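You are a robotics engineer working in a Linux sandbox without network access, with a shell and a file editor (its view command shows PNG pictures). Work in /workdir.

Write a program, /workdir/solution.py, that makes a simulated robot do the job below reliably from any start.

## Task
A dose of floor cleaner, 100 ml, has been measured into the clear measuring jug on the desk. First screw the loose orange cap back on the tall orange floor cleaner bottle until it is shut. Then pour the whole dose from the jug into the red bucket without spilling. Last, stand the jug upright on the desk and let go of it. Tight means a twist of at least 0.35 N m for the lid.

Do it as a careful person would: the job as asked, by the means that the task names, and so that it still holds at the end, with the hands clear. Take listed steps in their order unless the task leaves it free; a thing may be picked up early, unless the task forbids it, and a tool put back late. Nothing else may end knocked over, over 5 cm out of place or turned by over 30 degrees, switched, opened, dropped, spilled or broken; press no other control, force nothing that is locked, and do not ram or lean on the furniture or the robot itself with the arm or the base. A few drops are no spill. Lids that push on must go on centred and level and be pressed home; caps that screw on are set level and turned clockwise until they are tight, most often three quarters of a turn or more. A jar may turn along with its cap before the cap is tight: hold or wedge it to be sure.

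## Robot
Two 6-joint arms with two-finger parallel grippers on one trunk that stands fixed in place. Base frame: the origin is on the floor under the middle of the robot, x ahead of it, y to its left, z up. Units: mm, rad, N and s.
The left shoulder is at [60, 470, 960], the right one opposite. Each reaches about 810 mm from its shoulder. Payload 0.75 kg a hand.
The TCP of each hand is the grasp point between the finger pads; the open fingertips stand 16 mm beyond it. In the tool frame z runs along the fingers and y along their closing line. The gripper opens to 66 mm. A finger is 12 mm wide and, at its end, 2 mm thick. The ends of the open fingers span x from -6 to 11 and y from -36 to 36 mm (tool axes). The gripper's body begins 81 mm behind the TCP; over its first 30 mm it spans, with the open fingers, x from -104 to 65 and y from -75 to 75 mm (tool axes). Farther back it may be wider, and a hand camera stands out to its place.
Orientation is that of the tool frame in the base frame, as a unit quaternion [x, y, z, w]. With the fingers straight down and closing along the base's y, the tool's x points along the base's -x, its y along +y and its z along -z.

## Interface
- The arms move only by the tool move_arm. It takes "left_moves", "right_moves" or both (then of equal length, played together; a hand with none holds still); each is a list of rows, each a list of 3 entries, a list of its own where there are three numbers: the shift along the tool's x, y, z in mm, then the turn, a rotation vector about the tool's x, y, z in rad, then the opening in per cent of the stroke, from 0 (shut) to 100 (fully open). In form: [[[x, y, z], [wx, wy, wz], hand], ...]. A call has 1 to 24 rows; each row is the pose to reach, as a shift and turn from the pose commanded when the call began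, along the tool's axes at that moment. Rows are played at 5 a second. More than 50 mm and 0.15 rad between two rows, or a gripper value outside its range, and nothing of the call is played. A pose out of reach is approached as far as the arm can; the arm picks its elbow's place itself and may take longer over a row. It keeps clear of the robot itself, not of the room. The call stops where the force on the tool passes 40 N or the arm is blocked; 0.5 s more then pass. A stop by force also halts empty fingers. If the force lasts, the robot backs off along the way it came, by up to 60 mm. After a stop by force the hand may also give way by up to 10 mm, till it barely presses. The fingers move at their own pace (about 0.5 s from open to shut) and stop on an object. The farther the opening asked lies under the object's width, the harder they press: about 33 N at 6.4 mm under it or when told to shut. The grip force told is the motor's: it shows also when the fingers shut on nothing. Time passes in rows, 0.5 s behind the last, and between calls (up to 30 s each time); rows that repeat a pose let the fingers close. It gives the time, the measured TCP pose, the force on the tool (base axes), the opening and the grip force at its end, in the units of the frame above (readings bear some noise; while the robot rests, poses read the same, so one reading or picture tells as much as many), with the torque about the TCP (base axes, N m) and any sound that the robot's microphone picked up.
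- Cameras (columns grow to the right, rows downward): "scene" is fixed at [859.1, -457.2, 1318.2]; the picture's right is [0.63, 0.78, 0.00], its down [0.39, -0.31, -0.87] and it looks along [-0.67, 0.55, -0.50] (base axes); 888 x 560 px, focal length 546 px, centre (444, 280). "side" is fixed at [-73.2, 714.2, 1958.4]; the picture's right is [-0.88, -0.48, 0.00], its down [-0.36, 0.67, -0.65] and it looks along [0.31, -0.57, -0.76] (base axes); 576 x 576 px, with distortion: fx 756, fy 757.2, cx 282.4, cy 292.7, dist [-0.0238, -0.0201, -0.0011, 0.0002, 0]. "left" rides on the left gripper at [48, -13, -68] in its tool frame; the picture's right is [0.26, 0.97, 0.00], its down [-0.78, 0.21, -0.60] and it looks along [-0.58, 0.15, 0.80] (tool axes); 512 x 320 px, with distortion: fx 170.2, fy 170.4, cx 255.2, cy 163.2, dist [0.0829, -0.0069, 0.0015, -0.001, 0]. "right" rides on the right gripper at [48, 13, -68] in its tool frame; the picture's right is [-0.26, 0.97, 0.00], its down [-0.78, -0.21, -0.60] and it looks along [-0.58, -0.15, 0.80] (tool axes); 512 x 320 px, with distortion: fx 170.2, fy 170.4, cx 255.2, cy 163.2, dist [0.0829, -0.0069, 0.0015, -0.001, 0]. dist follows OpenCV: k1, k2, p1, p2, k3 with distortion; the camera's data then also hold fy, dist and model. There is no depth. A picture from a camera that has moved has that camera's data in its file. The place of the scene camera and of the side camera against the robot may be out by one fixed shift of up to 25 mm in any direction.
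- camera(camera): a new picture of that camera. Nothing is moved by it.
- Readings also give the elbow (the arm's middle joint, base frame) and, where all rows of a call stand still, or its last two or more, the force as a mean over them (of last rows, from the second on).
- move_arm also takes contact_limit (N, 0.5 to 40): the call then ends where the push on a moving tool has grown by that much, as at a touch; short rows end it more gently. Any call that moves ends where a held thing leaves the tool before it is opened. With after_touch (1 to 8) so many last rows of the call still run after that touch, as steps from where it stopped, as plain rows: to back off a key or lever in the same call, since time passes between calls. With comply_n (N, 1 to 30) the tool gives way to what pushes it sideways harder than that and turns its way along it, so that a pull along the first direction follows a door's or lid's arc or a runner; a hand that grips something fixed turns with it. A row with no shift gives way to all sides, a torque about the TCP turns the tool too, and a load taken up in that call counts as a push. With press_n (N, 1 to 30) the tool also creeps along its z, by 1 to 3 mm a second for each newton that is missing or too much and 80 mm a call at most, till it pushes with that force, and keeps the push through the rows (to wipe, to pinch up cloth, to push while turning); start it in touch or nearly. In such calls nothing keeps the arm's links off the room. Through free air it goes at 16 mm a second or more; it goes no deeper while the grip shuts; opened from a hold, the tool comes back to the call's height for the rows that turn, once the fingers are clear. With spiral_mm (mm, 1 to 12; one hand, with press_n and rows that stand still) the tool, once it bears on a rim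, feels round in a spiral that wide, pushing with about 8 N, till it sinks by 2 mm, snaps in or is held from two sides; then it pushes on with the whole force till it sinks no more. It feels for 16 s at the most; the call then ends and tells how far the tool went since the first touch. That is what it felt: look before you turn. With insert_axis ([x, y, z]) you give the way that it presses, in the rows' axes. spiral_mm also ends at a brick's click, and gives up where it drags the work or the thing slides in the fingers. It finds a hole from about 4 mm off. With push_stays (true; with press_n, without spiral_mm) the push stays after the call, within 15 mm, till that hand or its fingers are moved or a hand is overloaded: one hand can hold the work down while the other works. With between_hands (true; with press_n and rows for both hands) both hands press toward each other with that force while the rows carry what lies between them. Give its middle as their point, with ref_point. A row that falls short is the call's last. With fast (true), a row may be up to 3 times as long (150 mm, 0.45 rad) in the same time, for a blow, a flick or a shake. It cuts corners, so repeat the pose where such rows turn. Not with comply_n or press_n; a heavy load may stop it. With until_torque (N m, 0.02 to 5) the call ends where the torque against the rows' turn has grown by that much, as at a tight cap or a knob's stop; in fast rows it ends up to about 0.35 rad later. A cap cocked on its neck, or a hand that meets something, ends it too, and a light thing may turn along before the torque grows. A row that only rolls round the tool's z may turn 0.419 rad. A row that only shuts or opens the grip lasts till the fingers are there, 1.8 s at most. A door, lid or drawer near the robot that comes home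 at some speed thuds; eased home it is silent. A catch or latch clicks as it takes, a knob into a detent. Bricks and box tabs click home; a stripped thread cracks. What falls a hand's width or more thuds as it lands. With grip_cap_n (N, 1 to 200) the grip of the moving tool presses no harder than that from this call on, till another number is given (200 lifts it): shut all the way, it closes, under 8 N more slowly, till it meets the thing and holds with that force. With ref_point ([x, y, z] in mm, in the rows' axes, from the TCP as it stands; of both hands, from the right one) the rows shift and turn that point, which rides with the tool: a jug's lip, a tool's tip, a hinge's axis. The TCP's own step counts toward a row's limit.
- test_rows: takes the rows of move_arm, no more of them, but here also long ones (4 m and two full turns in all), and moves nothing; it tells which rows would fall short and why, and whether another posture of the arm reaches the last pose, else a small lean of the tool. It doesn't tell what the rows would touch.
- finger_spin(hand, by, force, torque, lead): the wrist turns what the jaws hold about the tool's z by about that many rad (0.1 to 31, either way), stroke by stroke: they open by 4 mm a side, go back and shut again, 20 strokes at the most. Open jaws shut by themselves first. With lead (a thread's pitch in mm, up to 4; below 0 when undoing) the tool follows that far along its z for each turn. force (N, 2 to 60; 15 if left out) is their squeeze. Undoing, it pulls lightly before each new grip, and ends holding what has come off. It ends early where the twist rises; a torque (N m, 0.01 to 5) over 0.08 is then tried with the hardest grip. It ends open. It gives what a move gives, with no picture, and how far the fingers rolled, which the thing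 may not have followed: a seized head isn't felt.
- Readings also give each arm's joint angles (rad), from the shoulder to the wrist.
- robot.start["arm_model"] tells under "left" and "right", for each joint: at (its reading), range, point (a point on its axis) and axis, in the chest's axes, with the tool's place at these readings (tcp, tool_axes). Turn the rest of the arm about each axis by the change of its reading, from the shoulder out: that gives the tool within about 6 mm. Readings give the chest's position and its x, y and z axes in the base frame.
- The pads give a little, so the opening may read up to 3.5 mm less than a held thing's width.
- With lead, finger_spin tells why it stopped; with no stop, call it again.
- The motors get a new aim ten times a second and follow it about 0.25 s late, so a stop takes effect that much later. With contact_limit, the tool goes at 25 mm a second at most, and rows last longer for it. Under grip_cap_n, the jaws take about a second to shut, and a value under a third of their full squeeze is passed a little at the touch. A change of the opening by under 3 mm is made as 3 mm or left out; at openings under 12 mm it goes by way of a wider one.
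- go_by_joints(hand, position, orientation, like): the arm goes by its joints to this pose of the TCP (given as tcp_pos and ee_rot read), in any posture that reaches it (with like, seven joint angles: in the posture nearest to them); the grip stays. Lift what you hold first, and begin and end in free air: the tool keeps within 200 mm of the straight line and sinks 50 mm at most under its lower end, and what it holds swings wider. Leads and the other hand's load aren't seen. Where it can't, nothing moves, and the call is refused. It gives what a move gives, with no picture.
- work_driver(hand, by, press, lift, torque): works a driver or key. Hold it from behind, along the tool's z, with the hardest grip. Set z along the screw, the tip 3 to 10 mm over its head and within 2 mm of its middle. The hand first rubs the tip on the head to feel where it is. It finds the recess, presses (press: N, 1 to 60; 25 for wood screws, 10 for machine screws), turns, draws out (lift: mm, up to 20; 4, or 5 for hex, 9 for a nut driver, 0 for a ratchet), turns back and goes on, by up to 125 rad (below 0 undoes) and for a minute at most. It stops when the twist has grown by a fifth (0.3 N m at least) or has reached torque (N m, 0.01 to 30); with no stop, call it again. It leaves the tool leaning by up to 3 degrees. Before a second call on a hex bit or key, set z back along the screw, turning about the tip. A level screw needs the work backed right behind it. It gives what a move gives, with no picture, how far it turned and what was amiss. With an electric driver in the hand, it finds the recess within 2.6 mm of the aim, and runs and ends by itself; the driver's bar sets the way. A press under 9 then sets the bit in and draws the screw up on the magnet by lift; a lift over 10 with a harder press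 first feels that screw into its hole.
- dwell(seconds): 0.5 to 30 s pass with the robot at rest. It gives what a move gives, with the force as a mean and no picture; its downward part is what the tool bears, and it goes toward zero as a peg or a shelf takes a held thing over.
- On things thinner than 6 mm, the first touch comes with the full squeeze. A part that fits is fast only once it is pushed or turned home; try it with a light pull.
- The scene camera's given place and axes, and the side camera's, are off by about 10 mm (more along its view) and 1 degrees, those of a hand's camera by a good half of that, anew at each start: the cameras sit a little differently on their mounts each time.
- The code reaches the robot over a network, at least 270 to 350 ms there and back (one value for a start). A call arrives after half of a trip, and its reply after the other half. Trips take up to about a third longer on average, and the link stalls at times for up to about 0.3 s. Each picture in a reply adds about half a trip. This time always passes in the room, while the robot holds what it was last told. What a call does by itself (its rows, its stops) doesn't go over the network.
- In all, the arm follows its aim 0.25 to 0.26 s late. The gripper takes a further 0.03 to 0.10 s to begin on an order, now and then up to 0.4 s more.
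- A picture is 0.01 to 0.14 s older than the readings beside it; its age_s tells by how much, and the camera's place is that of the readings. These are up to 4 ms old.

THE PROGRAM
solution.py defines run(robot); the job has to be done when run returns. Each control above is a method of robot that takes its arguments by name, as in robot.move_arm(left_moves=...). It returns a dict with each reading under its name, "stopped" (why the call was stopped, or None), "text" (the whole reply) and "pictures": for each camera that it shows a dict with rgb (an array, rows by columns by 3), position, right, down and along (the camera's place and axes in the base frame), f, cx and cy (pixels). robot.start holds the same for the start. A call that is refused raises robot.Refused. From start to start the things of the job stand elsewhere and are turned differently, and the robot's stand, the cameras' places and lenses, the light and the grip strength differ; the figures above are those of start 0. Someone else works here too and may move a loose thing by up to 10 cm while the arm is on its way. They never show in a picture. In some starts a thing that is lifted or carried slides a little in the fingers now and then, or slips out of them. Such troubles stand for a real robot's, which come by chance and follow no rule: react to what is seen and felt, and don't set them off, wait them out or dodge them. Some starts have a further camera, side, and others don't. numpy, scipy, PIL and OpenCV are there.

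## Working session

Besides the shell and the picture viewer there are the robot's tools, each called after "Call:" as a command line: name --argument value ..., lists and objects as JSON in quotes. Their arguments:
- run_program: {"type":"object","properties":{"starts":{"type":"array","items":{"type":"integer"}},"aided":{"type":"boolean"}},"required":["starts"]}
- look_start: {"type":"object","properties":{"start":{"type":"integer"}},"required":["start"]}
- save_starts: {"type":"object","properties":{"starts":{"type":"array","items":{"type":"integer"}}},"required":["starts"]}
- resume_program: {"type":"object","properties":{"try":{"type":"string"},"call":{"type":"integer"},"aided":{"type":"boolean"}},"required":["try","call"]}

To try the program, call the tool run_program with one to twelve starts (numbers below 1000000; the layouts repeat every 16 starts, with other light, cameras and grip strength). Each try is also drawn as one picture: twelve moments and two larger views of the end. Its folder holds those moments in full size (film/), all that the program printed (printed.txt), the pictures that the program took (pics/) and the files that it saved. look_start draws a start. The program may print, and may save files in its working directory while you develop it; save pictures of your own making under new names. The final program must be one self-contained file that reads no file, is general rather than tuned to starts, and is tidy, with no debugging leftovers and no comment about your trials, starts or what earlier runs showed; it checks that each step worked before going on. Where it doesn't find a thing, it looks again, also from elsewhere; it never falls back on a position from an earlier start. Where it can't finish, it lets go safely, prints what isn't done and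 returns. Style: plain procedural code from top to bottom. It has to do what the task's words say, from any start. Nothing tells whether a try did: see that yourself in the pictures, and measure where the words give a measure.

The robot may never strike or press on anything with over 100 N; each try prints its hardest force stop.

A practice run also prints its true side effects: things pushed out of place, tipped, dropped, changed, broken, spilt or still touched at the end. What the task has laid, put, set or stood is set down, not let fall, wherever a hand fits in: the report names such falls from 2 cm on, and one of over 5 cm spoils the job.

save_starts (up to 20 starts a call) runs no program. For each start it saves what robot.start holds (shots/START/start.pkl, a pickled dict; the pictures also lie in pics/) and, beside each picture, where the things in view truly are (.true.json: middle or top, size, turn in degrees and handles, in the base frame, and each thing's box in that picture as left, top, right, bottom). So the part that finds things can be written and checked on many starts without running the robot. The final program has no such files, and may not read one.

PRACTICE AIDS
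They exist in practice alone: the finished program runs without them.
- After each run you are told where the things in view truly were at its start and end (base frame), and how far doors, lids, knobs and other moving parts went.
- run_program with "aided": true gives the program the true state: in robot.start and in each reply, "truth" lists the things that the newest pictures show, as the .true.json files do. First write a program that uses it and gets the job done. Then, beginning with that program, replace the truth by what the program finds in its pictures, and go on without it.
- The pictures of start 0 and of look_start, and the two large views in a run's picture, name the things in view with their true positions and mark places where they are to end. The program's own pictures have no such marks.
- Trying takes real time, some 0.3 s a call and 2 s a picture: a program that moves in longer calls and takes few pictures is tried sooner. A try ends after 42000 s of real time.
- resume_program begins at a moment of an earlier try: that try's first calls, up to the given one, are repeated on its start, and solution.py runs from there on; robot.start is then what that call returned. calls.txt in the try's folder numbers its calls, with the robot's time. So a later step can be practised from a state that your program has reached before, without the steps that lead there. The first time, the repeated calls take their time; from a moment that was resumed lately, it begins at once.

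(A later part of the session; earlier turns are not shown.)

```bash
cd /workdir && ls && wc -l src/* && cat src/h_job.py
```

```text
dev
pics
runs
shots
solution.py
src
start0
   83 src/a_math.py
   95 src/b_pic.py
  204 src/c_find.py
  102 src/d_kin.py
  273 src/e_plan.py
  154 src/f_move.py
  175 src/g_look.py
  300 src/h_job.py
 1386 total
# ---------------------------------------------------------------- taking and putting down

def grasp(arm, name, width):
    """Shut the fingers on a thing of about this width, and note how it sits in them."""
    opening = arm['grip'] * OPEN / 100
    set_grip(arm, 0)
    if abs(arm['width'] - width) > max(0.2 * width, 5):
        raise Failed(f'the fingers missed the {name}')
    p = at_height(arm['things'][name], DESK)
    arm['memory']['slipped'] = None
    arm['load'] = dict(name=name, p=(p - arm['p']) @ arm['R'], R=arm['R'].T, width=arm['width'], opening=opening,
                       home=(arm['p'], arm['R']), trail=[])


def check_load(arm):
    if arm['width'] < 0.5 * arm['load']['width'] - 2:
        lose_load(arm)


def let_go(arm, opening=OPEN, distance=75):
    arm['load'] = None
    set_grip(arm, opening)
    glide(arm, backed((arm['p'], arm['R']), distance))


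def set_down(arm, pose):
    """Stand what the hand holds on the desk, where the hand has about this pose, and let go of it."""
    glide(arm, (pose[0] + 13 * UP, pose[1]), step=10, exact=True)
    glide(arm, (pose[0] + 7 * UP, pose[1]), step=2)
    feel_down(arm, pose[0][2] - 8)
    let_go(arm, arm['load']['opening'])


def retrace(arm):
    """Bring what the hand holds back the way it came, to just above where it stood."""
    load = arm['load']
    way = [q for q in load['trail'][::-1] if np.linalg.norm(forward(arm['hand'], q)[0] - load['home'][0]) > 15]
    done = not way or follow(arm, way)
    load['trail'] = [] if done else way[np.linalg.norm(np.array(way) - arm['q'], axis=1).argmin():][::-1]
    if not done:
        raise Failed(f"the {arm['hand']} arm was stopped on its way back")


def shift_load(arm, shift):
    """Carry what the hand has just taken a little way over the desk, and stand it there."""
    name, (p, R) = arm['load']['name'], arm['load']['home']
    glide(arm, (p + 15 * UP, R), step=4, exact=True)
    glide(arm, (p + shift + 15 * UP, R), step=6)
    check_load(arm)
    arm['things'][name] = arm['things'][name] + shift
    arm['load'].update(home=(p + shift, R), trail=[])
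    set_down(arm, (p + shift, R))


def take_jug(left):
    """Take the jug. Gives the grip as it has turned out."""
    things = left['things']
    take_bearings(left)
    gap, _, grip = plan_jug(things)
    if gap < 0:
        raise Failed('there is no room to take the jug and pour')
    set_grip(left, grip['width'] + 32)
    approach(left, 'jug', lambda spot: take_pose(spot, grip))
    grasp(left, 'jug', grip['width'])
    unturn = rot_z(-things['jug'][2])
    return dict(grip, p=unturn @ (left['p'] - at_height(things['jug'], DESK)), R=unturn @ left['R'])


# ---------------------------------------------------------------- the cap

def make_room(right, left):
    """Where the things stand too close for the hands, move the jug aside and shift the bottle a little."""
    things = right['things']
    gap, _, shift = plan_bottle_shift(things)
    if gap < 4:
        aside = plan_jug_shift(things)
        if aside is not None:
            take_jug(left)
            shift_load(left, aside)
            set_grip(left, OPEN)
            survey(right, left, LOOSE)
            gap, _, shift = plan_bottle_shift(things)
    if gap < 2:
        raise Failed('there is no room for both hands at the bottle')
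    if shift.any():
        gap, _, R = plan_pinch(things, 'bottle', NECK_GRIP, [0 * UP, 15 * UP, shift + 15 * UP, shift])
        if gap < 4:
            raise Failed('there is no room to shift the bottle')
        approach(right, 'bottle', lambda spot: (at_height(spot, DESK + NECK_GRIP), R), (90, 45))
        grasp(right, 'bottle', 33)
        shift_load(right, shift)
        survey(right, left, LOOSE)


def pick_cap(right):
    things = right['things']
    gap, _, R = plan_cap(things)
    if gap < 2:
        raise Failed('there is no room to pick up the cap')
    approach(right, 'cap', lambda spot: (at_height(spot, DESK + CAP_GRIP), R))
    grasp(right, 'cap', 38)
    right['load']['p'][1] = 0.0
    del things['cap']
    glide(right, backed(right['load']['home'], 90))
    check_load(right)


def find_neck(right, R):
    """Where the neck's top is. The cap in the fingers is measured in the same picture."""
    neck = at_height(right['things']['bottle'], DESK + NECK_TOP)
    travel(right, cap_lookout(neck, R, MOUTH_VIEWS[0]))
    check_load(right)
    check_unmoved(right, right['things'])
    look(right, 'bottle')
    neck = at_height(right['things']['bottle'], DESK + NECK_TOP)
    glide(right, cap_lookout(neck, R, MOUTH_VIEWS[1]), exact=True)
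    view = hand_view(right)
    slip = find_shift(view, carried(right, SOLIDS['cap'][0]), 'warm', 9)
    if slip is None:
        raise Failed('the cap has slid in the fingers')
    right['load']['p'] += slip @ right['R']
    mouth = neck + ring(16.5, MOUTH - NECK_TOP)
    shift = find_shift(hidden_by(view, [carried(right, SOLIDS['cap'][0])], 1), mouth, 'dark', 18)
    if shift is None:
        raise Failed("the bottle's mouth cannot be seen")
    return neck + shift


def hook_cap(right, R, ahead, neck):
    """Bring the cap down over the neck. False if it stays on top.

    The cap fits closely and tips in the fingers if it is pressed on the rim. So it is tilted and hooked over the neck,
    draws the rocking bottle into line and is levelled."""
    def pose(out, up, tilt):
        return cap_pose(right['load'], R, ahead, neck, out, up, tilt)

    glide(right, pose(*np.add(ABOVE, TOUCHING) / 2), step=2)
    if not feel_down(right, pose(*TOUCHING)[0][2] - 12):
        return False
    neck = neck + (right['p'][2] - pose(*TOUCHING)[0][2]) * UP
    glide(right, pose(*HOOKED), exact=True)
    swing = wrap(heading(pose(*DRAWN)[0] - shoulder('right')) - heading(right['p'] - shoulder('right')))
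    follow(right, joint_line([right['q'], right['q'] + [swing, 0, 0, 0, 0, 0]], 0.008)[1:], free=False)
    for way in np.linspace(DRAWN, LEVEL, 7)[1:]:
        glide(right, pose(*way), step=3)
    for out in CAP_BORE + np.array([2, -4, 8]):
        follow(right, straight('right', pose(out, right['p'][2] - pose(out, 0, 0)[0][2], 0)), free=False)
        feel_down(right, pose(out, -25, 0)[0][2])
        check_load(right)
        if right['p'][2] < pose(out, -12, 0)[0][2]:
            return True
    return False


def put_cap_on(right, left):
    things = right['things']
    survey(right, left, LOOSE)
    make_room(right, left)
    pick_cap(right)
    load = right['load']
    gap, _, (R, ahead) = plan_seat(things, load)
    if gap < 0:
        raise Failed('there is no room to put the cap on')
    neck = find_neck(right, cap_pose(load, R, ahead, 0, *ABOVE)[1])
    glide(right, cap_pose(load, R, ahead, neck, *ABOVE), step=10, exact=True)
    way_back = list(load['trail'])
    if not hook_cap(right, R, ahead, neck):
        glide(right, (right['p'] + 30 * UP, right['R']), step=4)
        load['trail'] = way_back
        raise Failed('the cap does not go over the neck')
    things['shut'] = things.pop('bottle')
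    let_go(right)


def hold_bottle(left):
    gap, _, hold = plan_hold(left['things'], 'shut')
    if gap < 0:
        raise Failed('there is no room for both hands at the bottle')
    approach(left, 'shut', lambda spot: hold_pose(spot, hold), (70, 45))
    set_grip(left, 0)
    if left['width'] < 30:
        raise Failed('the fingers missed the bottle')
    return hold


def stroke(right, turn):
    """Take the cap, turn it clockwise, let go and turn the hand back. Gives how far it went and whether the twist stopped it."""
    set_grip(right, 0)
    if abs(right['width'] - 38.5) > 3.5:
        raise Failed('the fingers missed the cap')
    before, rows = right['q'][5], [[[0, 0, 0.45 * roll], [0, 0, roll], 0] for roll in np.linspace(0, turn, 25)[1:].tolist()]
    reply = right['robot'].move_arm(right_moves=rows, until_torque=TWIST)
    read(right, reply)
    turned = right['q'][5] - before
    right['memory']['turned'] += turned
    if reply['stopped']:
        after_stop(right, reply)
    else:
        p, R = forward('right', right['aim'])
        right['aim'] = inverse('right', [(p + R @ rows[-1][0], R @ rot(rows[-1][1]))])[0]
    set_grip(right, 56)
    move(right, joint_line([right['q'], np.r_[right['q'][:5], before]], 0.12)[1:])
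    return turned, 'torque grew' in (reply['stopped'] or '')


def tighten_cap(right, left):
    """With the bottle held, turn the cap stroke by stroke until a fresh grip on it is stopped by the twist at once."""
    things = right['things']
    survey(right, left, CAPPED)
    take_bearings(left)
    hold = hold_bottle(left)
    R = forward('right', twist_path(things['shut'], hold['middle'])[0])[1]
    approach(right, 'shut', lambda spot: (at_height(spot, DESK + CAP_SEAT + CAP_GRIP), R), (90, 45))
    glide(right, (at_height(things['shut'], DESK + CAP_SEAT + CAP_GRIP), R), exact=True)
    stopped = False
    for _ in range(7):
        turned, stopped = stroke(right, STROKE / 2 if stopped else STROKE)
        if stopped and turned < 0.35:
            break
    else:
        raise Failed('the cap does not get tight')
    if right['memory']['turned'] < 2.5:
        raise Failed('the cap is stuck before it is home')
    go_clear(right)
    go_clear(left)


# ---------------------------------------------------------------- the jug

def blue_in_jug(left):
    """How blue the floor of the jug in the hand looks."""
    view = hand_view(left)
    floor = np.vstack([ring(radius, 8, n=radius) for radius in (10, 20, 30)])
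    return np.median(sample(view['blue'], project(view, carried(left, floor))))


def pour_dose(right, left):
    things, memory = left['things'], left['memory']
    survey(right, left, CAPPED)
    grip = take_jug(left)
    gap, _, stations = plan_pour(things, grip)
    if gap < 0:
        raise Failed('there is no room to carry the jug to the bucket')
    carry, pour = stations
    glide(left, jug_poses(grip, carry[:1])[0], step=5)
    memory['blue'] = max(memory['blue'], blue_in_jug(left))
    for part, step in ((carry, 16), (pour[:2], 16), (pour[1:], 6)):
        check_load(left)
        check_unmoved(left, ['bucket'])
        move(left, inverse('left', line(jug_poses(grip, part), step, step / 280)))
    left['robot'].dwell(seconds=4)
    retrace(left)
    check_load(left)
    if blue_in_jug(left) > memory['blue'] - 0.1:
        raise Failed('the jug is not empty')


def stand_jug(right, left):
    if left['load']:
        set_down(left, left['load']['home'])
    if left['memory']['slipped'] == 'jug':
        raise Failed('the jug was not set down')
    park(left)


# ---------------------------------------------------------------- the whole job

def go_clear(arm):
    """Put back what the hand holds, or just open it, and park the arm."""
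    for _ in range(3):
        try:
            if arm['load']:
                retrace(arm)
                set_down(arm, arm['load']['home'])
            elif arm['p'][2] < DESK + 340:
                let_go(arm, max(arm['width'], OPEN * (arm['grip'] == 0)))
            park(arm)
            set_grip(arm, OPEN)
            return
        except (Failed, arm['robot'].Refused) as trouble:
            print(f"The {arm['hand']} arm is not clear yet: {trouble}.")


def run(robot):
    right, left = make_arms(robot)
    steps = [(put_cap_on, 'putting the cap on'), (tighten_cap, 'screwing the cap tight'),
             (pour_dose, 'pouring the dose'), (stand_jug, 'standing the jug on the desk')]
    for k, (step, words) in enumerate(steps):
        for _ in range(4):
            try:
                step(right, left)
                break
            except (Failed, robot.Refused) as trouble:
                print(f'Trouble in {words}: {trouble}.')
                go_clear(right)
                go_clear(left)
        else:
            print('Not done:', '; '.join(words for _, words in steps[k:]))
            return
    print('The cap is tight, the dose is in the bucket and the jug stands on the desk.')
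```

```bash
cd /workdir && cat src/f_move.py src/g_look.py
```

```text
# ---------------------------------------------------------------- moving an arm

BIAS_DOUBT = variances(0.022, 0.01, 0.012, 0.035, 0.03, 0.028)


def make_arms(robot):
    """The right and the left arm. They share what is known of the things."""
    things, memory, arms = {}, dict(turned=0.0, blue=0.0, slipped=None), []
    for hand in SIDE:
        arm = dict(robot=robot, hand=hand, things=things, memory=memory, grip=100.0, load=None, bias=np.zeros(6), doubt=BIAS_DOUBT,
                   mount=np.zeros(6), backdrops=[robot.start['pictures'][hand]['rgb']] if hand in robot.start['pictures'] else [],
                   lag_up=np.array([3, 0, 5, 2, 4, 4]) / 1000, lag_down=np.array([-5, -36, -17, -2, -6, -6]) / 1000)
        read(arm, robot.start)
        arm['aim'] = arm['q']
        arms.append(arm)
    arms[0]['other'], arms[1]['other'] = arms[1], arms[0]
    return arms


def read(arm, reply):
    """Take over the arm's readings. Each joint truly stands a bias from its reading, which the hand's camera finds out."""
    hand = arm['hand']
    q = np.delete(np.array(reply[hand + '_joint angles'], float), 2)
    arm['reply'], arm['q'], arm['width'] = reply, q + arm['bias'], reply[hand + '_gripper_width']
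    p, arm['R'] = forward(hand, arm['q'])
    arm['p'] = p + reply[hand + '_tcp_pos'] - forward(hand, q)[0]


def play(arm, aims, **options):
    """Command a row of joint angles. False if the call was stopped."""
    hand, robot = arm['hand'], arm['robot']
    way = [arm['aim'] - arm['bias']]
    for aim in np.clip(aims - arm['bias'], LOWEST + 0.02, HIGHEST - 0.02):
        (p0, R0), (p1, R1) = forward(hand, way[-1]), forward(hand, aim)
        n = int(max(np.linalg.norm(p1 - p0) / 42, np.linalg.norm(rot_vector(R0.T @ R1)) / 0.135)) + 1
        way += list(np.linspace(way[-1], aim, n + 1)[1:])
    for k in range(1, len(way), 24):
        part, (p0, R0) = way[k:k + 24], forward(hand, way[k - 1])
        rows = [[((p - p0) @ R0).tolist(), rot_vector(R0.T @ R).tolist(), float(arm['grip'])]
                for p, R in zip(*forward(hand, np.array(part)))]
        reply = robot.move_arm(**{hand + '_moves': rows}, **options)
        read(arm, reply)
        arm['aim'] = part[-1] + arm['bias']
        if reply['stopped']:
            after_stop(arm, reply)
            return False
        if 'out of reach' in reply['text']:
            take_new_aim(arm)
            return False
    return True


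def after_stop(arm, reply):
    """After a stop the commanded pose is the measured one, and the joints lag alike both ways."""
    arm['aim'], arm['lag_up'] = arm['q'], (arm['lag_up'] - arm['lag_down']) / 2
    arm['lag_down'] = -arm['lag_up']
    if 'left the tool' in reply['stopped'] and arm['load']:
        lose_load(arm)


def lose_load(arm):
    arm['memory']['slipped'], arm['load'] = arm['load']['name'], None
    raise Failed(f"the {arm['memory']['slipped']} slipped out of the fingers")


def take_new_aim(arm):
    """Command the pose where the hand is, so that the commanded pose is known again."""
    q = arm['q'] - arm['bias'] + (arm['lag_up'] + arm['lag_down']) / 2
    p, R = forward(arm['hand'], q)
    read(arm, arm['robot'].go_by_joints(hand=arm['hand'], position=p.tolist(), like=np.insert(q, 2, 0).tolist(),
                                        orientation=Rotation.from_matrix(R).as_quat().tolist()))
    arm['aim'] = q + arm['bias']


def follow(arm, path, free=True, **options):
    """Move along a joint path, leading each soft joint by the lag that it has in its direction of motion.

    The lags are learnt again after each move through free air."""
    q, lag, sense, aims = arm['q'], arm['aim'] - arm['q'], np.zeros(6), []
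    for goal in path:
        moving = np.abs(goal - q) > 0.0012
        sense = np.where(moving, np.sign(goal - q), sense)
        lag = np.where(sense > 0, arm['lag_up'], np.where(sense < 0, arm['lag_down'], lag))
        q = np.where(moving, goal, q)
        aims.append(q + lag)
    done = play(arm, aims + aims[-1:], **options)
    if arm['load']:
        arm['load']['trail'] += list(path if done else path[:np.linalg.norm(np.array(path) - arm['q'], axis=1).argmin()])
    if done and free:
        seen = np.clip(arm['aim'] - arm['q'], [-0.02, -0.09, -0.06, -0.04, -0.04, -0.03], 0.04)
        arm['lag_up'] = np.where(sense > 0, seen, np.maximum(arm['lag_up'], seen))
        arm['lag_down'] = np.where(sense < 0, seen, np.minimum(arm['lag_down'], seen))
    return done


def glide(arm, pose, step=25.0, exact=False):
    """Move the tool straight to a pose through free air; if exact, correct until it is there."""
    p, R = within_reach(arm['hand'], pose, arm['bias'])
    path = inverse(arm['hand'], line([(arm['p'], arm['R']), (p, R)], step))
    if np.abs(np.diff(path, axis=0)).max() > 0.8:
        raise Failed('a joint would have to turn right round')
    move(arm, path[1:])
    for allowed in (1.0, 1.3, 1.8, 3.0, 4.0, 4.0) * exact:
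        if np.linalg.norm(arm['p'] - p) > allowed:
            move(arm, path[-1:])


def move(arm, path):
    """Follow a joint path through free air. With the elbow nearly straight, friction alone can stop a call; then it goes on."""
    for _ in range(4):
        if follow(arm, path):
            return
        if arm['q'][2] > 1.05:
            break
        path = path[np.linalg.norm(path - arm['q'], axis=1).argmin():]
    raise Failed(f"the {arm['hand']} arm was stopped on its way")


def balls_of(arm):
    return place_balls(arm['hand'], arm['q'], hand_balls(arm['width']))


def travel(arm, pose):
    """Go round the things and the other arm to a pose."""
    goal = inverse(arm['hand'], [within_reach(arm['hand'], pose, arm['bias'])])[0]
    ends = np.clip([arm['q'], goal], LOWEST + BENT + 0.06, HIGHEST - 0.06)
    gap, path = find_route(arm['hand'], *ends, hand_balls(arm['width']), arm['things'], balls_of(arm['other']))
    if gap < 0:
        raise Failed(f"there is no clear way for the {arm['hand']} arm")
    move(arm, np.vstack([path[1:-1], goal]))


def park(arm):
    p = np.array([250.0, -440.0 * SIDE[arm['hand']], 1170.0])
    if np.linalg.norm(arm['p'] - p) > 20:
        travel(arm, (p, hand_down(0.0)))


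def set_grip(arm, width):
    """Set the opening in mm, with 0 to squeeze."""
    arm['grip'] = width / 0.66
    play(arm, [arm['aim']] * 4)


def feel_down(arm, lowest):
    """Go on sinking in short steps until the hand stays behind. False if it gets down to the height lowest instead."""
    heights = [arm['p'][2]]
    while heights[-1] > lowest:
        here, below = inverse(arm['hand'], [(arm['p'], arm['R']), (arm['p'] - 1.5 * UP, arm['R'])])
        moved = play(arm, [arm['aim'] + below - here])
        heights.append(arm['p'][2])
        if not moved or len(heights) > 4 and heights[-4] - heights[-1] < 1.2:
            return True
    return False
# ---------------------------------------------------------------- looking

LOOSE, CAPPED = ('bucket', 'bottle', 'jug', 'cap'), ('bucket', 'shut', 'jug')
FIXED_DOUBT = variances(0.01, 0.01, 15, 0.015, 0.015, 1e-5)
MOUNT_DOUBT = variances(5, 5, 5, 0.008, 0.008, 0.008)
BIAS_WANDER = variances(0.003, 0.003, 0.003, 0.006, 0.006, 0.006)
CORNERS = unit(np.array([d for d in product((-1, 0, 1), repeat=3) if any(d)]))


def on_tool(arm, points):
    return arm['p'] + np.asarray(points, float) @ arm['R'].T


def carried(arm, points):
    """Where these points of the thing in the hand are."""
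    return on_tool(arm, arm['load']['p'] + points @ arm['load']['R'].T)


def remounted(view, arm, mount):
    """The view with its camera shifted by mount[:3] and turned by mount[3:], in tool axes."""
    return placed(view, np.r_[arm['R'] @ mount[:3], arm['R'] @ mount[3:]])


def fit_mount(arm, view):
    """Where the hand's camera truly sits, from the edges of the open fingers."""
    h, points, ahead = arm['width'] / 2, [], []
    for s in (-1, 1):
        back, middle, front = np.array([[8.9, s * (h + 1.9), 12.4], [8.9, s * (h + 0.15), 12.4], [-0.9, s * (h + 0.15), 12.4]])
        for a, b, n in ((back + [6.6, s * 11.7, -30], back, 24), (middle, front, 12), (front, front + [-9.9, s * 2.4, -30], 24)):
            points.append(np.linspace(0.88 * a + 0.12 * b, 0.12 * a + 0.88 * b, n))
            ahead.append(points[-1] - s * unit(b - a))
    points = on_tool(arm, np.vstack(points))
    normal = normals(project(view, points), project(view, on_tool(arm, np.vstack(ahead))))
    shifts = np.array(list(product(np.arange(-16, 16.1, 1.33), repeat=3)))
    uv = project(view, points[::2] - (shifts @ arm['R'].T)[:, None])
    step = sample(view['dark'], uv - 3 * normal[::2]) - sample(view['dark'], uv + 3 * normal[::2])
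    score, fits = np.clip(step, -0.12, 0.2).mean(1), []

    def misses(mount):
        return ((project(remounted(view, arm, mount), points) - edge) * normal).sum(1)

    for _ in range(6):
        mount = np.r_[shifts[score.argmax()], 0, 0, 0]
        score[np.linalg.norm((shifts - mount[:3]) * [1, 1, 0.6], axis=1) < 4] = -1
        for span in (4, 3, 2, 2):
            edge, weight = find_edges(view, project(remounted(view, arm, mount), points), normal, span, 'dark')
            mount = solve(lambda mount: misses(mount) * weight / 0.3, mount, np.zeros(6), MOUNT_DOUBT)[0]
        fits.append((np.mean((np.abs(misses(mount)) < 0.7) & (weight > 0)) - 0.01 * np.sum(mount ** 2 / np.diag(MOUNT_DOUBT)), mount))
    return max(fits, key=itemgetter(0))[1]


def ball_parts(arm):
    centres, radii = balls_of(arm)
    return list(centres[0, :, None] + radii[:, None, None] * CORNERS)


def hand_view(arm):
    """A new picture of the hand's camera, with the fingers and the other arm marked as hiding."""
    hand = arm['hand']
    picture = arm['robot'].camera(camera=hand)['pictures'][hand]
    turn = arm['R'] @ forward(hand, arm['q'] - arm['bias'])[1].T
    picture = dict(picture, position=arm['p'] + turn @ np.subtract(picture['position'], arm['reply'][hand + '_tcp_pos']),
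                   **{axis: turn @ picture[axis] for axis in ('right', 'down', 'along')})
    if arm['width'] > OPEN - 1 and len(arm['backdrops']) < 8:
        arm['backdrops'].append(picture['rgb'])
        arm['mount'] = fit_mount(arm, make_view(dict(picture, rgb=np.mean(arm['backdrops'], 0))))
    view = remounted(make_view(picture), arm, arm['mount'])
    finger = np.array([[-0.9, 0, 12.4], [8.9, 0, 12.4], [8.9, 2, 12.4], [22, 25, -48], [-21, 5, -48], [28, 5, -48], [-21, 25, -48]])
    parts = [on_tool(arm, (finger + [0, arm['width'] / 2, 0]) * [1, s, 1]) for s in (-1, 1)]
    parts += [part for part in ball_parts(arm['other']) if (part[0] - view['p']) @ view['R'][:, 2] > 60]
    return hidden_by(view, parts)


def note(arm, view, spots, shift=0.0):
    """Note where the things are in this view. The jug's heading goes by all views since the last survey."""
    if 'jug' in spots:
        arm['memory']['votes'] += handle_votes(view, spots)
    arm['things'].update({name: spot + shift for name, spot in spots.items()})
    if 'jug' in spots:
        arm['things']['jug'][2] = jug_heading(arm['memory']['votes'])[0]


def look(arm, needed=None, wanted=(), adrift=1.0):
    """Look with the hand's camera, and correct the joints' bias and the things' spots by a Kalman step.

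    The known things may all be adrift together by so many mm. Gives the names of the things seen."""
    things, (p, R) = arm['things'], forward(arm['hand'], np.vstack([arm['q'], arm['q'] + 1e-4 * np.eye(6)]))
    view = hidden_by(hand_view(arm), [carried(arm, part) for part in SOLIDS[arm['load']['name']]] if arm['load'] else [], 0)
    turns = rot_vector(R[1:] @ R[0].T)
    motion = 1e4 * np.hstack([p[1:] - p[0] + np.cross(turns, view['p'] - p[0]), turns]).T
    doubt, drift = arm['doubt'] + BIAS_WANDER, variances(adrift, adrift, 0.5, 0.001, 0.001, 0.001)
    before = motion @ doubt @ motion.T + drift
    fix, after, spots = find_things(view, {name: things[name] for name in things if name not in wanted}, wanted, before)
    if needed and needed not in spots:
        raise Failed(f'the {needed} is not where it was')
    note(arm, placed(view, fix), spots)
    shift, gain = at_height(drift @ np.linalg.solve(before, fix), 0), doubt @ motion.T @ np.linalg.inv(before)
    things.update({name: spot - shift for name, spot in things.items()})
    arm.update(bias=arm['bias'] + gain @ fix, aim=arm['aim'] + gain @ fix, doubt=doubt - gain @ (before - after) @ gain.T)
    read(arm, arm['reply'])
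    return set(spots)


def fixed_view(arm, camera):
    view = make_view(arm['robot'].camera(camera=camera)['pictures'][camera])
    return hidden_by(view, ball_parts(arm) + ball_parts(arm['other']), 1)


def check_unmoved(arm, names):
    """Make sure, as far as the fixed cameras see, that these things still stand where they did at the last survey."""
    names, shifts = set(names), level_shifts(111, 3)
    near = np.linalg.norm(shifts, axis=1) < 10
    for camera, (fix, spots) in arm['memory']['fixed'].items():
        view = placed(fixed_view(arm, camera), fix) if names & set(spots) else None
        for name in names & set(spots):
            tall = [part for other in spots if name in LOW and other not in LOW for part in solid(other, spots[other])]
            filled, clear = fill(hidden_by(view, tall, 0), name, spots[name], shifts)
            if clear[near].min() > 0.4:
                names.remove(name)
                if filled.max() > 1.15 * filled[near].max() + 0.1:
                    raise Failed(f'the {name} has been moved')


def lookout(arm, target, aside):
    """A high pose from which the hand's camera has the target ahead of its fingers."""
    outward = target[:2] - shoulder(arm['hand'])[:2]
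    back = np.clip(np.linalg.norm(outward) - 400, 40, 240)
    return at_height(target[:2] - back * unit(outward), 1120), hand_down(heading(outward) + aside, back / 550)


def survey(right, left, names):
    """Find these things with the fixed cameras. Then look at them from above with each hand, from several places if need be."""
    things, memory = right['things'], right['memory']
    for arm in (left, right):
        park(arm)
        arm['doubt'] = 0.9 * arm['doubt'] + 0.1 * BIAS_DOUBT
    memory.update(votes=np.zeros(len(HEADINGS)), fixed={})
    things.clear()
    for camera in ('side', 'scene'):
        if camera in right['robot'].start['pictures']:
            view = fixed_view(right, camera)
            fix, _, spots = find_things(view, {}, names, FIXED_DOUBT)
            memory['fixed'] = {camera: (fix, spots), **memory['fixed']}
            apart = [at_height(things[name] - spots[name], 0) for name in spots if name in things]
            note(right, placed(view, fix), spots, np.median(apart, 0) if len(apart) > 1 else 0.0)
    unseen = set(names)
    for attempt, aside in enumerate((0.0, -0.3, 0.5, -0.6, 0.0, 0.0, 0.0)):
        spots = sorted((things[name] for name in unseen or ['jug'] if name in things), key=itemgetter(1))
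        travel(right, lookout(right, spots[0] if spots and attempt < 4 else np.array([380.0, 200.0 * (attempt % 3) - 280]), aside))
        wanted = [name for name in unseen if name not in things or attempt > 3]
        unseen -= look(right, wanted=wanted, adrift=20 if unseen == set(names) else 4)
        if attempt and not unseen and jug_heading(memory['votes'])[1] > 6 - 0.8 * attempt:
            return
    raise Failed(f"the {' and the '.join(sorted(unseen)) or 'handle of the jug'} cannot be found")


def take_bearings(left):
    """Bring the left hand over the things, to learn the bias of its joints before it goes in among them."""
    park(left['other'])
    for aside in (0.5, 0.0):
        travel(left, lookout(left, left['things']['jug'], aside))
        look(left)


def approach(arm, name, pose_at, distances=(110, 45)):
    """Close in along the tool's axis on the pose that pose_at gives for a thing's spot, looking and correcting on the way."""
    things = arm['things']
    travel(arm, backed(pose_at(things[name]), distances[0]))
    check_unmoved(arm, things)
    for distance in (*distances[1:], 12):
        look(arm, name)
        glide(arm, backed(pose_at(things[name]), distance), exact=True)
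    glide(arm, pose_at(things[name]), step=4)
```

```bash
cd /workdir && cat src/e_plan.py src/d_kin.py
```

```text
# ---------------------------------------------------------------- planning

PLATFORM_FRONT, PLATFORM_TOP, BACKGROUND_TOP = 180.0, 833.0, 960.0
POSTS = dict(bucket=[(0, (0, 205, 225, BUCKET_HEIGHT), (99, 118, 142, 138))],
             bottle=[(0, (165, 212, 255), (31, 21, 20)), (-19, (165, 200), (31, 12)), (19, (165, 200), (31, 12))],
             jug=[(0, (0, JUG_HEIGHT), (49, 61)), (58, (0, JUG_HEIGHT), (0, 14)), (-70, (135,), (12,)), (-90, (133,), (12,))],
             cap=[(0, (CAP_HEIGHT,), (20,))])
POSTS['shut'] = POSTS['bottle']
OPEN, STROKE, TWIST = 66.0, 2.4, 0.55
# Each stage of the pour: the jug's tilt and heading in degrees, and how far its lip is short of and above the bucket's middle.
POUR = ((35, 65, 115, 68), (55, 85, 60, 82), (70, 100, 35, 60), (90, 105, 20, 34), (106, 105, 20, 34))
# Stages of hooking the cap over the neck: how far its low edge is from the middle of the neck's top and above it, and its tilt.
HOOK = ABOVE, TOUCHING, HOOKED, DRAWN, LEVEL = (28, 8, 0.44), (28, -9.5, 0.44), (28, -5.5, 0.44), (9, -5.5, 0.44), (9, -9, 0.0)
CAP_BORE, MOUTH_VIEWS = 17.0, ((15, 0, 110), (28, 0, 68))
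CAP_GRIP, NECK_GRIP, SHOULDER_GRIP = 21.0, 236.0, 203.0
LEANS = (0.0, 0.2, -0.2, 0.4, -0.4)
STEPS_BACK = ((0, 0), (0, -25), (-30, -20), (-60, 0), (-50, 50))
JUG_BALLS = np.array([[*p, 12.0] for r, z in ((37, 12), (43, 72), (49, 133)) for p in ring(r, z, n=10)]
                     + [[60, 0, 135, 12], [-90, 0, 45, 14]])


def corner_gap(beside, above):
    return np.where((beside > 0) & (above > 0), np.hypot(beside, above), np.maximum(beside, above))


def gaps(points, things):
    """The distance of the points from each obstacle. Whatever stands behind the things counts as a wall."""
    x, z = points[..., 0], points[..., 2] - DESK
    back = max((spot[0] + (150 if name == 'bucket' else 110) for name, spot in things.items()), default=500.0)
    found = dict(desk=z, platform=corner_gap(x - PLATFORM_FRONT, z + DESK - PLATFORM_TOP),
                 background=corner_gap(back - x, z + DESK - BACKGROUND_TOP))
    for name, spot in things.items():
        for along, heights, radii in POSTS[name]:
            beside = np.linalg.norm(points[..., :2] - spot[:2] - along * toward(np.nan_to_num(spot[2]))[:2], axis=-1)
            gap = corner_gap(beside - np.interp(z, heights, radii), z - heights[-1])
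            found[name] = np.minimum(gap, found.get(name, np.inf))
    return found


def clearance(hand, path, balls, things, other=None, fingers_at=(), skip=(), leaving=False):
    """The least gap along a joint path, to the things and to the balls of the other arm.

    The fingers may touch what is named in fingers_at. A path that is leaving a tight place is only asked not to come
    closer than it starts. Joints near their ends count as a small gap."""
    centres, radii = place_balls(hand, path, balls)
    found = [(gap - radii)[:, FINGER_BALLS * (name in fingers_at):] for name, gap in gaps(centres, things).items() if name not in skip]
    if other is not None:
        apart = cdist(centres.reshape(-1, 3), other[0].reshape(-1, 3)).reshape(-1, len(radii), len(other[0]), len(other[1]))
        found.append(apart.min(2) - radii[:, None] - other[1])
    return min(400 * joint_room(np.atleast_2d(path)), *(gap.min() + leaving * max(0, 15 - gap[0].min()) for gap in found))


def find_route(hand, start, goal, balls, things, other):
    """A joint path from start to goal, with the shoulder raised on the way as far as needed, and its clearance."""
    enough = min(37, clearance(hand, start, balls, things, other, leaving=True), clearance(hand, goal, balls, things, other)) - 2
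    best = -np.inf, None
    for first, last in ((0, 0), (0, 0.25), (0.25, 0), (0.25, 0.25), (0, 0.5), (0.5, 0), (0.5, 0.5), (0.8, 0.8)):
        path = joint_line([start, start - [0, first, 0, 0, 0, 0], goal - [0, last, 0, 0, 0, 0], goal])
        best = max(best, (clearance(hand, path, balls, things, other, leaving=True), path), key=itemgetter(0))
        if best[0] >= enough:
            break
    return best


def straight(hand, *poses):
    """The joint path along straight lines through the poses."""
    return inverse(hand, line(poses, 30, 0.15))


def backed(pose, distance):
    return pose[0] - distance * pose[1][:, 2], pose[1]


def merit(option):
    """The worth of an option (clearance, cost, plan). A clearance counts up to 30 mm."""
    return min(option[0], 30) - option[1] - 100 * (option[0] < 5)


def best_of(options):
    return max(options, key=merit, default=(-np.inf, 0, None))


def plan_pinch(things, name, height, shifts=((0, 0, 0),), leans=LEANS):
    """How the right hand takes a thing from above at this height and carries it along the shifts."""
    p, options = at_height(things[name], DESK + height), []
    outward = heading(p - shoulder('right'))
    for lean, turn in product(leans, np.arange(-11, 12) * np.pi / 12):
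        R = hand_down(outward + turn, lean)
        path = straight('right', backed((p, R), 70), *((p + shift, R) for shift in shifts))
        gap = clearance('right', path, hand_balls(OPEN), things, fingers_at=(name, 'desk'))
        options.append((gap, 40 * abs(lean) + abs(turn), R))
    return best_of(options)


def cap_pose(load, R, ahead, neck, out, up, tilt):
    """The hand's pose that has the cap's edge so far ahead of and above the neck's top, and the cap tilted down that way."""
    tip = rot(tilt * np.cross(UP, ahead))
    return neck + out * ahead + up * UP - tip @ (CAP_BORE * ahead + R @ load['p']), tip @ R


def cap_lookout(neck, R, mouth):
    """The hand's pose that has the bottle's mouth at this place in the tool's axes."""
    return neck + (MOUTH - NECK_TOP) * UP - R @ mouth, R


def plan_seat(things, load):
    """The hand's axes with the cap level, and the way to tilt the cap.

    That way is along the closing line, where the cap cannot tip in the fingers, and square to the arm."""
    neck, options = at_height(things['bottle'], DESK + NECK_TOP), []
    across, level = np.cross(UP, toward(heading(neck - shoulder('right')))), load['R'].T
    for half, skew, sense in product((0, np.pi), (0, 0.2, -0.2, 0.4, -0.4), (1, -1)):
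        R = rot_z(heading(across) - heading(level[:, 1]) + half + skew) @ level
        poses = [cap_pose(load, R, sense * across, neck, *way) for way in HOOK]
        path = straight('right', *(cap_lookout(neck, poses[0][1], mouth) for mouth in MOUTH_VIEWS), *poses)
        gap = clearance('right', path, hand_balls(48)[FINGER_BALLS:], things, skip=('bottle',))
        options.append((gap, 25 * abs(skew) + np.ptp(path, axis=0).max() + 20 * max(0, 0.9 - path[:, 2].min()), (R, sense * across)))
    return best_of(options)


def plan_cap(things):
    """How the right hand takes the cap so that it can also put it on."""
    options = []
    for lean in LEANS:
        gap, cost, R = plan_pinch(things, 'cap', CAP_GRIP, leans=[lean])
        seat_gap, seat_cost, _ = plan_seat(things, dict(p=-CAP_GRIP * R[2], R=R.T)) if gap > 0 else (gap, 0, None)
        options.append((min(gap, seat_gap), cost + seat_cost, R))
    return best_of(options)


def spare_reach(spot):
    """How much farther the right arm could stretch when it holds the cap on a bottle at this spot."""
    return UPPER_ARM + FOREARM - np.linalg.norm(at_height(spot, DESK + CAP_SEAT + CAP_GRIP + HAND) - shoulder('right'))


def twist_path(spot, middle):
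    """The right arm's joint path for a clockwise stroke on the cap, with its last joint passing through middle."""
    p = at_height(spot, DESK + CAP_SEAT + CAP_GRIP)
    q = straight('right', within_reach('right', (p, hand_down(heading(p - shoulder('right')))), margin=0.07))[0]
    return np.array([np.r_[q[:5], middle + roll] for roll in np.linspace(-STROKE / 2, STROKE / 2, 9)])


def hold_pose(spot, hold):
    return at_height(spot, DESK + SHOULDER_GRIP), hand_down(hold['azimuth'], np.pi / 2 - hold['dip']) @ rot_z(hold['roll'])


def plan_hold(things, name='bottle'):
    """How the left hand holds the bottle by its shoulder while the right hand turns the cap."""
    spot, options = things[name], []
    if spare_reach(spot) < -14:
        return best_of([])
    strokes = {middle: twist_path(spot, middle) for middle in (-1.57, -0.8, 0.0, 0.8, 1.57)}
    for azimuth, dip, roll in product(np.radians(np.arange(-100, 41, 10)), (0.0, 0.07, 0.14), (0.0, np.pi)):
        hold = dict(azimuth=azimuth, dip=dip, roll=roll)
        path = straight('left', backed(hold_pose(spot, hold), 70), hold_pose(spot, hold))
        gap = clearance('left', path, hand_balls(OPEN), things, fingers_at=(name,))
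        askew = abs(wrap(2 * (azimuth - spot[2]))) / 2
        for middle in strokes if gap > 0 else ():
            between = clearance('right', strokes[middle], hand_balls(48)[FINGER_BALLS:], things,
                                place_balls('left', path[-1], hand_balls(48)), skip=(name,))
            cost = 10 * dip + 8 * askew ** 2 + abs(middle)
            options.append((min(gap, between), cost, dict(hold, middle=middle)))
    return best_of(options)


def plan_bottle_shift(things):
    """The shortest shift of the bottle that leaves room to pick up the cap, to screw it on with both hands and to take the jug."""
    options = []
    for length, enough in ((0, 8), (15, 14), (30, 12), (45, 6), (65, 4), (85, 4)):
        for angle in np.linspace(0, 2 * np.pi, min(length // 2 + 1, 24), endpoint=False):
            shift = length * toward(angle)
            moved = dict(things, bottle=things['bottle'] + shift)
            around = gaps(np.vstack([standing(BOTTLE_RINGS[k][::4], moved['bottle']) for k in (1, 3)]), things)
            if length and (min(around[name].min() for name in ('cap', 'jug', 'bucket', 'background')) < 12
                           or moved['bottle'][0] < min(things['bottle'][0], things['cap'][0] + 30)):
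                continue
            room = spare_reach(moved['bottle']) - 2
            for plan in (plan_hold, plan_cap, plan_jug):
                room = min(room, plan(moved)[0]) if room > 0 else room
            options.append((room, length / 5, shift))
        if best_of(options)[0] > enough:
            break
    return best_of(options)


def jug_grips():
    """Ways to hold the jug: by the top of its handle, or else by its wall. Each is the hand's pose in the jug's frame,
    with the heading there of the side to pour over, which is opposite the hand."""
    grips = [dict(p=np.array([-77.0, 0, 120]), R=hand_down(0.0, lean), pours=0.0, lip=72.0, width=18.0, cost=20 * abs(lean - 0.3))
             for lean in (0.3, 0.15, 0.45)]
    for pours, side, lean in product(np.radians([40, -40, 65, -65, 90, -90, 115, -115, 138, -138]), (1, -1), (0, 0.2, -0.2, 0.36, -0.36)):
        R = rot_z(pours) @ rot_y(-0.085) @ hand_down(side * np.pi / 2, lean)
        grips.append(dict(p=at_height(-58 * toward(pours), 128), R=R, pours=pours, lip=60.0, width=2.0,
                          cost=20 + 2 * abs(pours) + 20 * abs(lean)))
    return grips


def with_jug(grip):
    """Balls that cover the hand and the jug in it."""
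    return np.vstack([hand_balls(grip['width']), np.column_stack([(JUG_BALLS[:, :3] - grip['p']) @ grip['R'], JUG_BALLS[:, 3]])])


def jug_poses(grip, stations):
    """Hand poses that take the jug through stations (x, y, z of its foot, heading of its pouring side, tilt)."""
    stations = np.array(stations, float)
    way = np.vstack([stations[:1]] + [np.linspace(a, b, int(np.linalg.norm((b - a) * [1, 1, 1, 250, 300]) / 30) + 2)[1:]
                                      for a, b in zip(stations, stations[1:])])
    R = rot_z(way[:, 3]) @ rot_y(way[:, 4]) @ rot_z(-grip['pours'])
    return list(zip(way[:, :3] + R @ grip['p'], R @ grip['R']))


def stands_at(spot, grip, height=0.0):
    return [spot[0], spot[1], DESK + height, wrap(spot[2] + grip['pours']), 0.0]


def pour_stations(bucket, grip, outward, swing):
    """The jug tips sideways to the arm's outward heading, and its lip comes in low over the bucket's rim."""
    stations = []
    for tilt, aside, short, above in POUR:
        tilt, azimuth = np.radians(tilt), outward + swing * np.radians(aside)
        lip = at_height(bucket, DESK + BUCKET_HEIGHT + above + 8 * abs(grip['pours'])) - short * toward(azimuth) - 25 * toward(outward)
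        stations.append([*(lip - rot_z(azimuth) @ rot_y(tilt) @ [grip['lip'], 0, JUG_HEIGHT]), azimuth, tilt])
    return stations


def take_pose(spot, grip):
    return jug_poses(grip, [stands_at(spot, grip)])[0]


def plan_pour(things, grip):
    """The stations from the jug's spot to the bucket, and those of the pour."""
    rest = {name: spot for name, spot in things.items() if name != 'jug'}
    lifted, balls, options = np.array(stands_at(things['jug'], grip, 25)), with_jug(grip), []
    outward = heading(at_height(things['bucket'], 0) - shoulder('left'))
    for swing, laps in product((1.0, 1.15, -1.0), (-1, 0, 1)):
        pour = pour_stations(things['bucket'], grip, outward + 2 * np.pi * laps, swing)
        turn, pour_poses = pour[0][3] - lifted[3], jug_poses(grip, pour)
        for back, rise, share in product(STEPS_BACK, (150, 210, 270), (0.0, 0.7)) if abs(turn) < 4.2 else ():
            carry = [lifted, lifted + [*back, 85, 0, 0], lifted + [*back, rise, share * turn, 0.3 * share],
                     np.add(pour[0], [0, 0, max(0, rise - 220), 0, 0]), pour[0]]
            path = inverse('left', jug_poses(grip, carry) + pour_poses)
            if joint_room(path) > 0.03:
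                cost = abs(turn) + np.hypot(*back) / 25 + share + 30 * max(0, 0.25 - joint_room(path))
                options.append((clearance('left', path, balls, rest, leaving=True), cost, (carry, pour)))
    return best_of(options)


def plan_jug(things):
    """The grip on the jug that the left hand can take and pour with, once the cap is on the bottle."""
    things, options = {name: spot for name, spot in things.items() if name != 'cap'}, []
    for grip in jug_grips():
        path = straight('left', backed(take_pose(things['jug'], grip), 110), take_pose(things['jug'], grip))
        options.append((clearance('left', path, hand_balls(grip['width'] + 32), things, fingers_at=('jug',)), grip['cost'], grip))
    for gap, cost, grip in sorted(options, key=merit, reverse=True):
        gap = min(gap, plan_pour(things, grip)[0]) if gap > 4 else gap
        if gap > 4:
            return gap, cost, grip
    return best_of([])


def plan_jug_shift(things):
    """A shift that takes the jug away from the bottle and the cap but no nearer to the desk's edge, or None."""
    rest, options = {name: spot for name, spot in things.items() if name != 'jug'}, []
    for shift in np.array(list(product((0, 20, 40), range(-120, 121, 20), (0,))), float):
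        way = np.vstack([standing(JUG_BALLS[:, :3], things['jug'] + share * shift) for share in (0.5, 0.75, 1)])
        if min(gap.min() for name, gap in gaps(way, rest).items() if name != 'desk') > 30:
            options.append((min(np.linalg.norm((things['jug'] + shift - things[name])[:2]) for name in ('bottle', 'cap')), shift))
    for _, shift in sorted(options, key=itemgetter(0), reverse=True)[:8]:
        if plan_jug(dict(things, jug=things['jug'] + shift))[0] > 4:
            return shift if shift.any() else None
    return None


# ---------------------------------------------------------------- the arms' geometry

SIDE = {'right': 1, 'left': -1}
UPPER_ARM, FOREARM, HAND, CRANK = 305.9, 300.0, 199.7, 0.196
LOWEST = np.array([-3.054, -1.815, CRANK, -3.054, 0.15, -3.054])
HIGHEST = np.array([3.054, 1.221, 3.106, 3.054, 2.199, 3.054])
BENT = np.array([0, 0, 0.3, 0, 0, 0])  # a straighter elbow cannot be steered finely


def shoulder(hand):
    return np.array([60.0, -470.0 * SIDE[hand], 960.0])


def links(hand, q):
    """Elbow, wrist and tool axes for one or many sets of six joint angles."""
    q0, q1, q2, q3, q4, q5 = (q * [SIDE[hand], 1, 1, SIDE[hand], 1, SIDE[hand]]).T
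    elbow = shoulder(hand) + UPPER_ARM * (rot_z(q0) @ rot_y(q1 + CRANK))[..., 2]
    forearm = rot_z(q0) @ rot_y(q1 + q2)
    return elbow, elbow + FOREARM * forearm[..., 2], forearm @ rot_z(q3) @ rot_y(q4) @ rot_z(q5)


def forward(hand, q):
    _, wrist, R = links(hand, q)
    return wrist + HAND * R[..., 2], R


def inverse(hand, poses):
    """Joint angles for a row of poses, with the elbow up and the wrist bent down. Too far gives an overstretched elbow."""
    p, R = np.array([pose[0] for pose in poses], float), np.array([pose[1] for pose in poses])
    d = p - HAND * R[..., 2] - shoulder(hand)
    cosine = ((d ** 2).sum(1) - UPPER_ARM ** 2 - FOREARM ** 2) / (2 * UPPER_ARM * FOREARM)
    bend = np.where(cosine < 1, np.arccos(np.clip(cosine, -1, 1)), 1 - cosine)
    q0 = heading(d)
    q1 = np.arctan2(np.hypot(d[:, 0], d[:, 1]), d[:, 2]) - CRANK
    q1 -= np.arctan2(FOREARM * np.sin(bend), UPPER_ARM + FOREARM * np.cos(bend))
    M = (rot_z(q0) @ rot_y(q1 + bend + CRANK)).transpose(0, 2, 1) @ R
    q3, q4, q5 = heading(M[:, :, 2]), np.arccos(np.clip(M[:, 2, 2], -1, 1)), heading(M[:, 2] * [-1, 1, 1])
    return np.column_stack([SIDE[hand] * q0, q1, bend + CRANK, SIDE[hand] * q3, q4, SIDE[hand] * q5])


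def hand_down(yaw, lean=0.0):
    """Tool axes with the fingers down and leaning toward the heading yaw; the camera is on the other side."""
    return rot_z(yaw) @ rot_y(np.pi - lean)


def line(poses, step=20.0, turn=0.1):
    """Poses at short steps along straight lines through the given ones."""
    out = [poses[0]]
    for (p0, R0), (p1, R1) in zip(poses, poses[1:]):
        w = rot_vector(R0.T @ R1)
        n = int(np.ceil(max(np.linalg.norm(p1 - p0) / step, np.linalg.norm(w) / turn, 1)))
        shares = np.arange(1, n + 1)[:, None] / n
        out += zip(p0 + (p1 - p0) * shares, R0 @ rot(w * shares))
    return out


def joint_line(postures, turn=0.1):
    """Joint angles at short steps along straight lines through the given ones."""
    out = [postures[0]]
    for a, b in zip(postures, postures[1:]):
        n = int(np.linalg.norm((b - a) * [1.6, 1.6, 1.4, 1, 1, 1]) / turn) + 1
        out += list(np.linspace(a, b, n + 1)[1:])
    return np.array(out)


def hand_balls(width):
    """Balls (x, y, z, radius in tool axes) that cover the gripper; the first FINGER_BALLS are its fingers."""
    h = width / 2
    fingers = [(4, h + 2, 8, 6), (3, h + 6, -10, 13), (12, h + 12, -32, 15), (-8, h + 12, -32, 15)]
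    body = [(14, h + 15, -57, 18), (-14, h + 15, -57, 18), (0, 57, -90, 23), (0, 22, -92, 26), (52, 10, -80, 18)]
    pairs = [(x, s * y, z, r) for x, y, z, r in fingers + body for s in (-1, 1)]
    return np.array(pairs + [(-88, 0, -118, 31), (-48, 0, -125, 23), (0, 0, -125, 38), (0, 0, -165, 36)], float)


FINGER_BALLS = 8


def place_balls(hand, path, balls):
    """Centres (pose, ball, xyz) and radii of the tool's balls and of the forearm along a joint path."""
    elbow, wrist, R = links(hand, np.atleast_2d(path))
    on_tool = wrist[:, None] + (balls[:, :3] + HAND * UP) @ R.transpose(0, 2, 1)
    on_forearm = wrist[:, None] + (elbow - wrist)[:, None] * np.linspace(0, 1, 8)[:, None]
    return np.concatenate([on_tool, on_forearm], 1), np.r_[balls[:, 3], np.full(8, 38.0)]


def joint_room(path):
    """How far a joint path keeps from the joints' ends and the wrist from the shoulder's axis; negative if it jumps."""
    ends = np.minimum(path - LOWEST - BENT, HIGHEST - path)
    outward = np.sin(path[:, 1] + CRANK) + np.sin(path[:, 1] + path[:, 2])
    return min(ends.min(), outward.min() - 0.25, 0.8 - np.abs(np.diff(path, axis=0)).max(initial=0))


def within_reach(hand, pose, bias=0.0, margin=0.0):
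    """The pose, with the tool tipped outward as little as it takes for the arm to get there."""
    p, R = pose
    axis = np.cross(R[:, 2], toward(heading(p - shoulder(hand))))
    for angle in np.arange(0, 0.5, 0.01):
        if joint_room(inverse(hand, [(p, rot(angle * axis) @ R)]) - bias) > margin:
            return p, rot(angle * axis) @ R
    raise Failed('a pose is out of reach')
```

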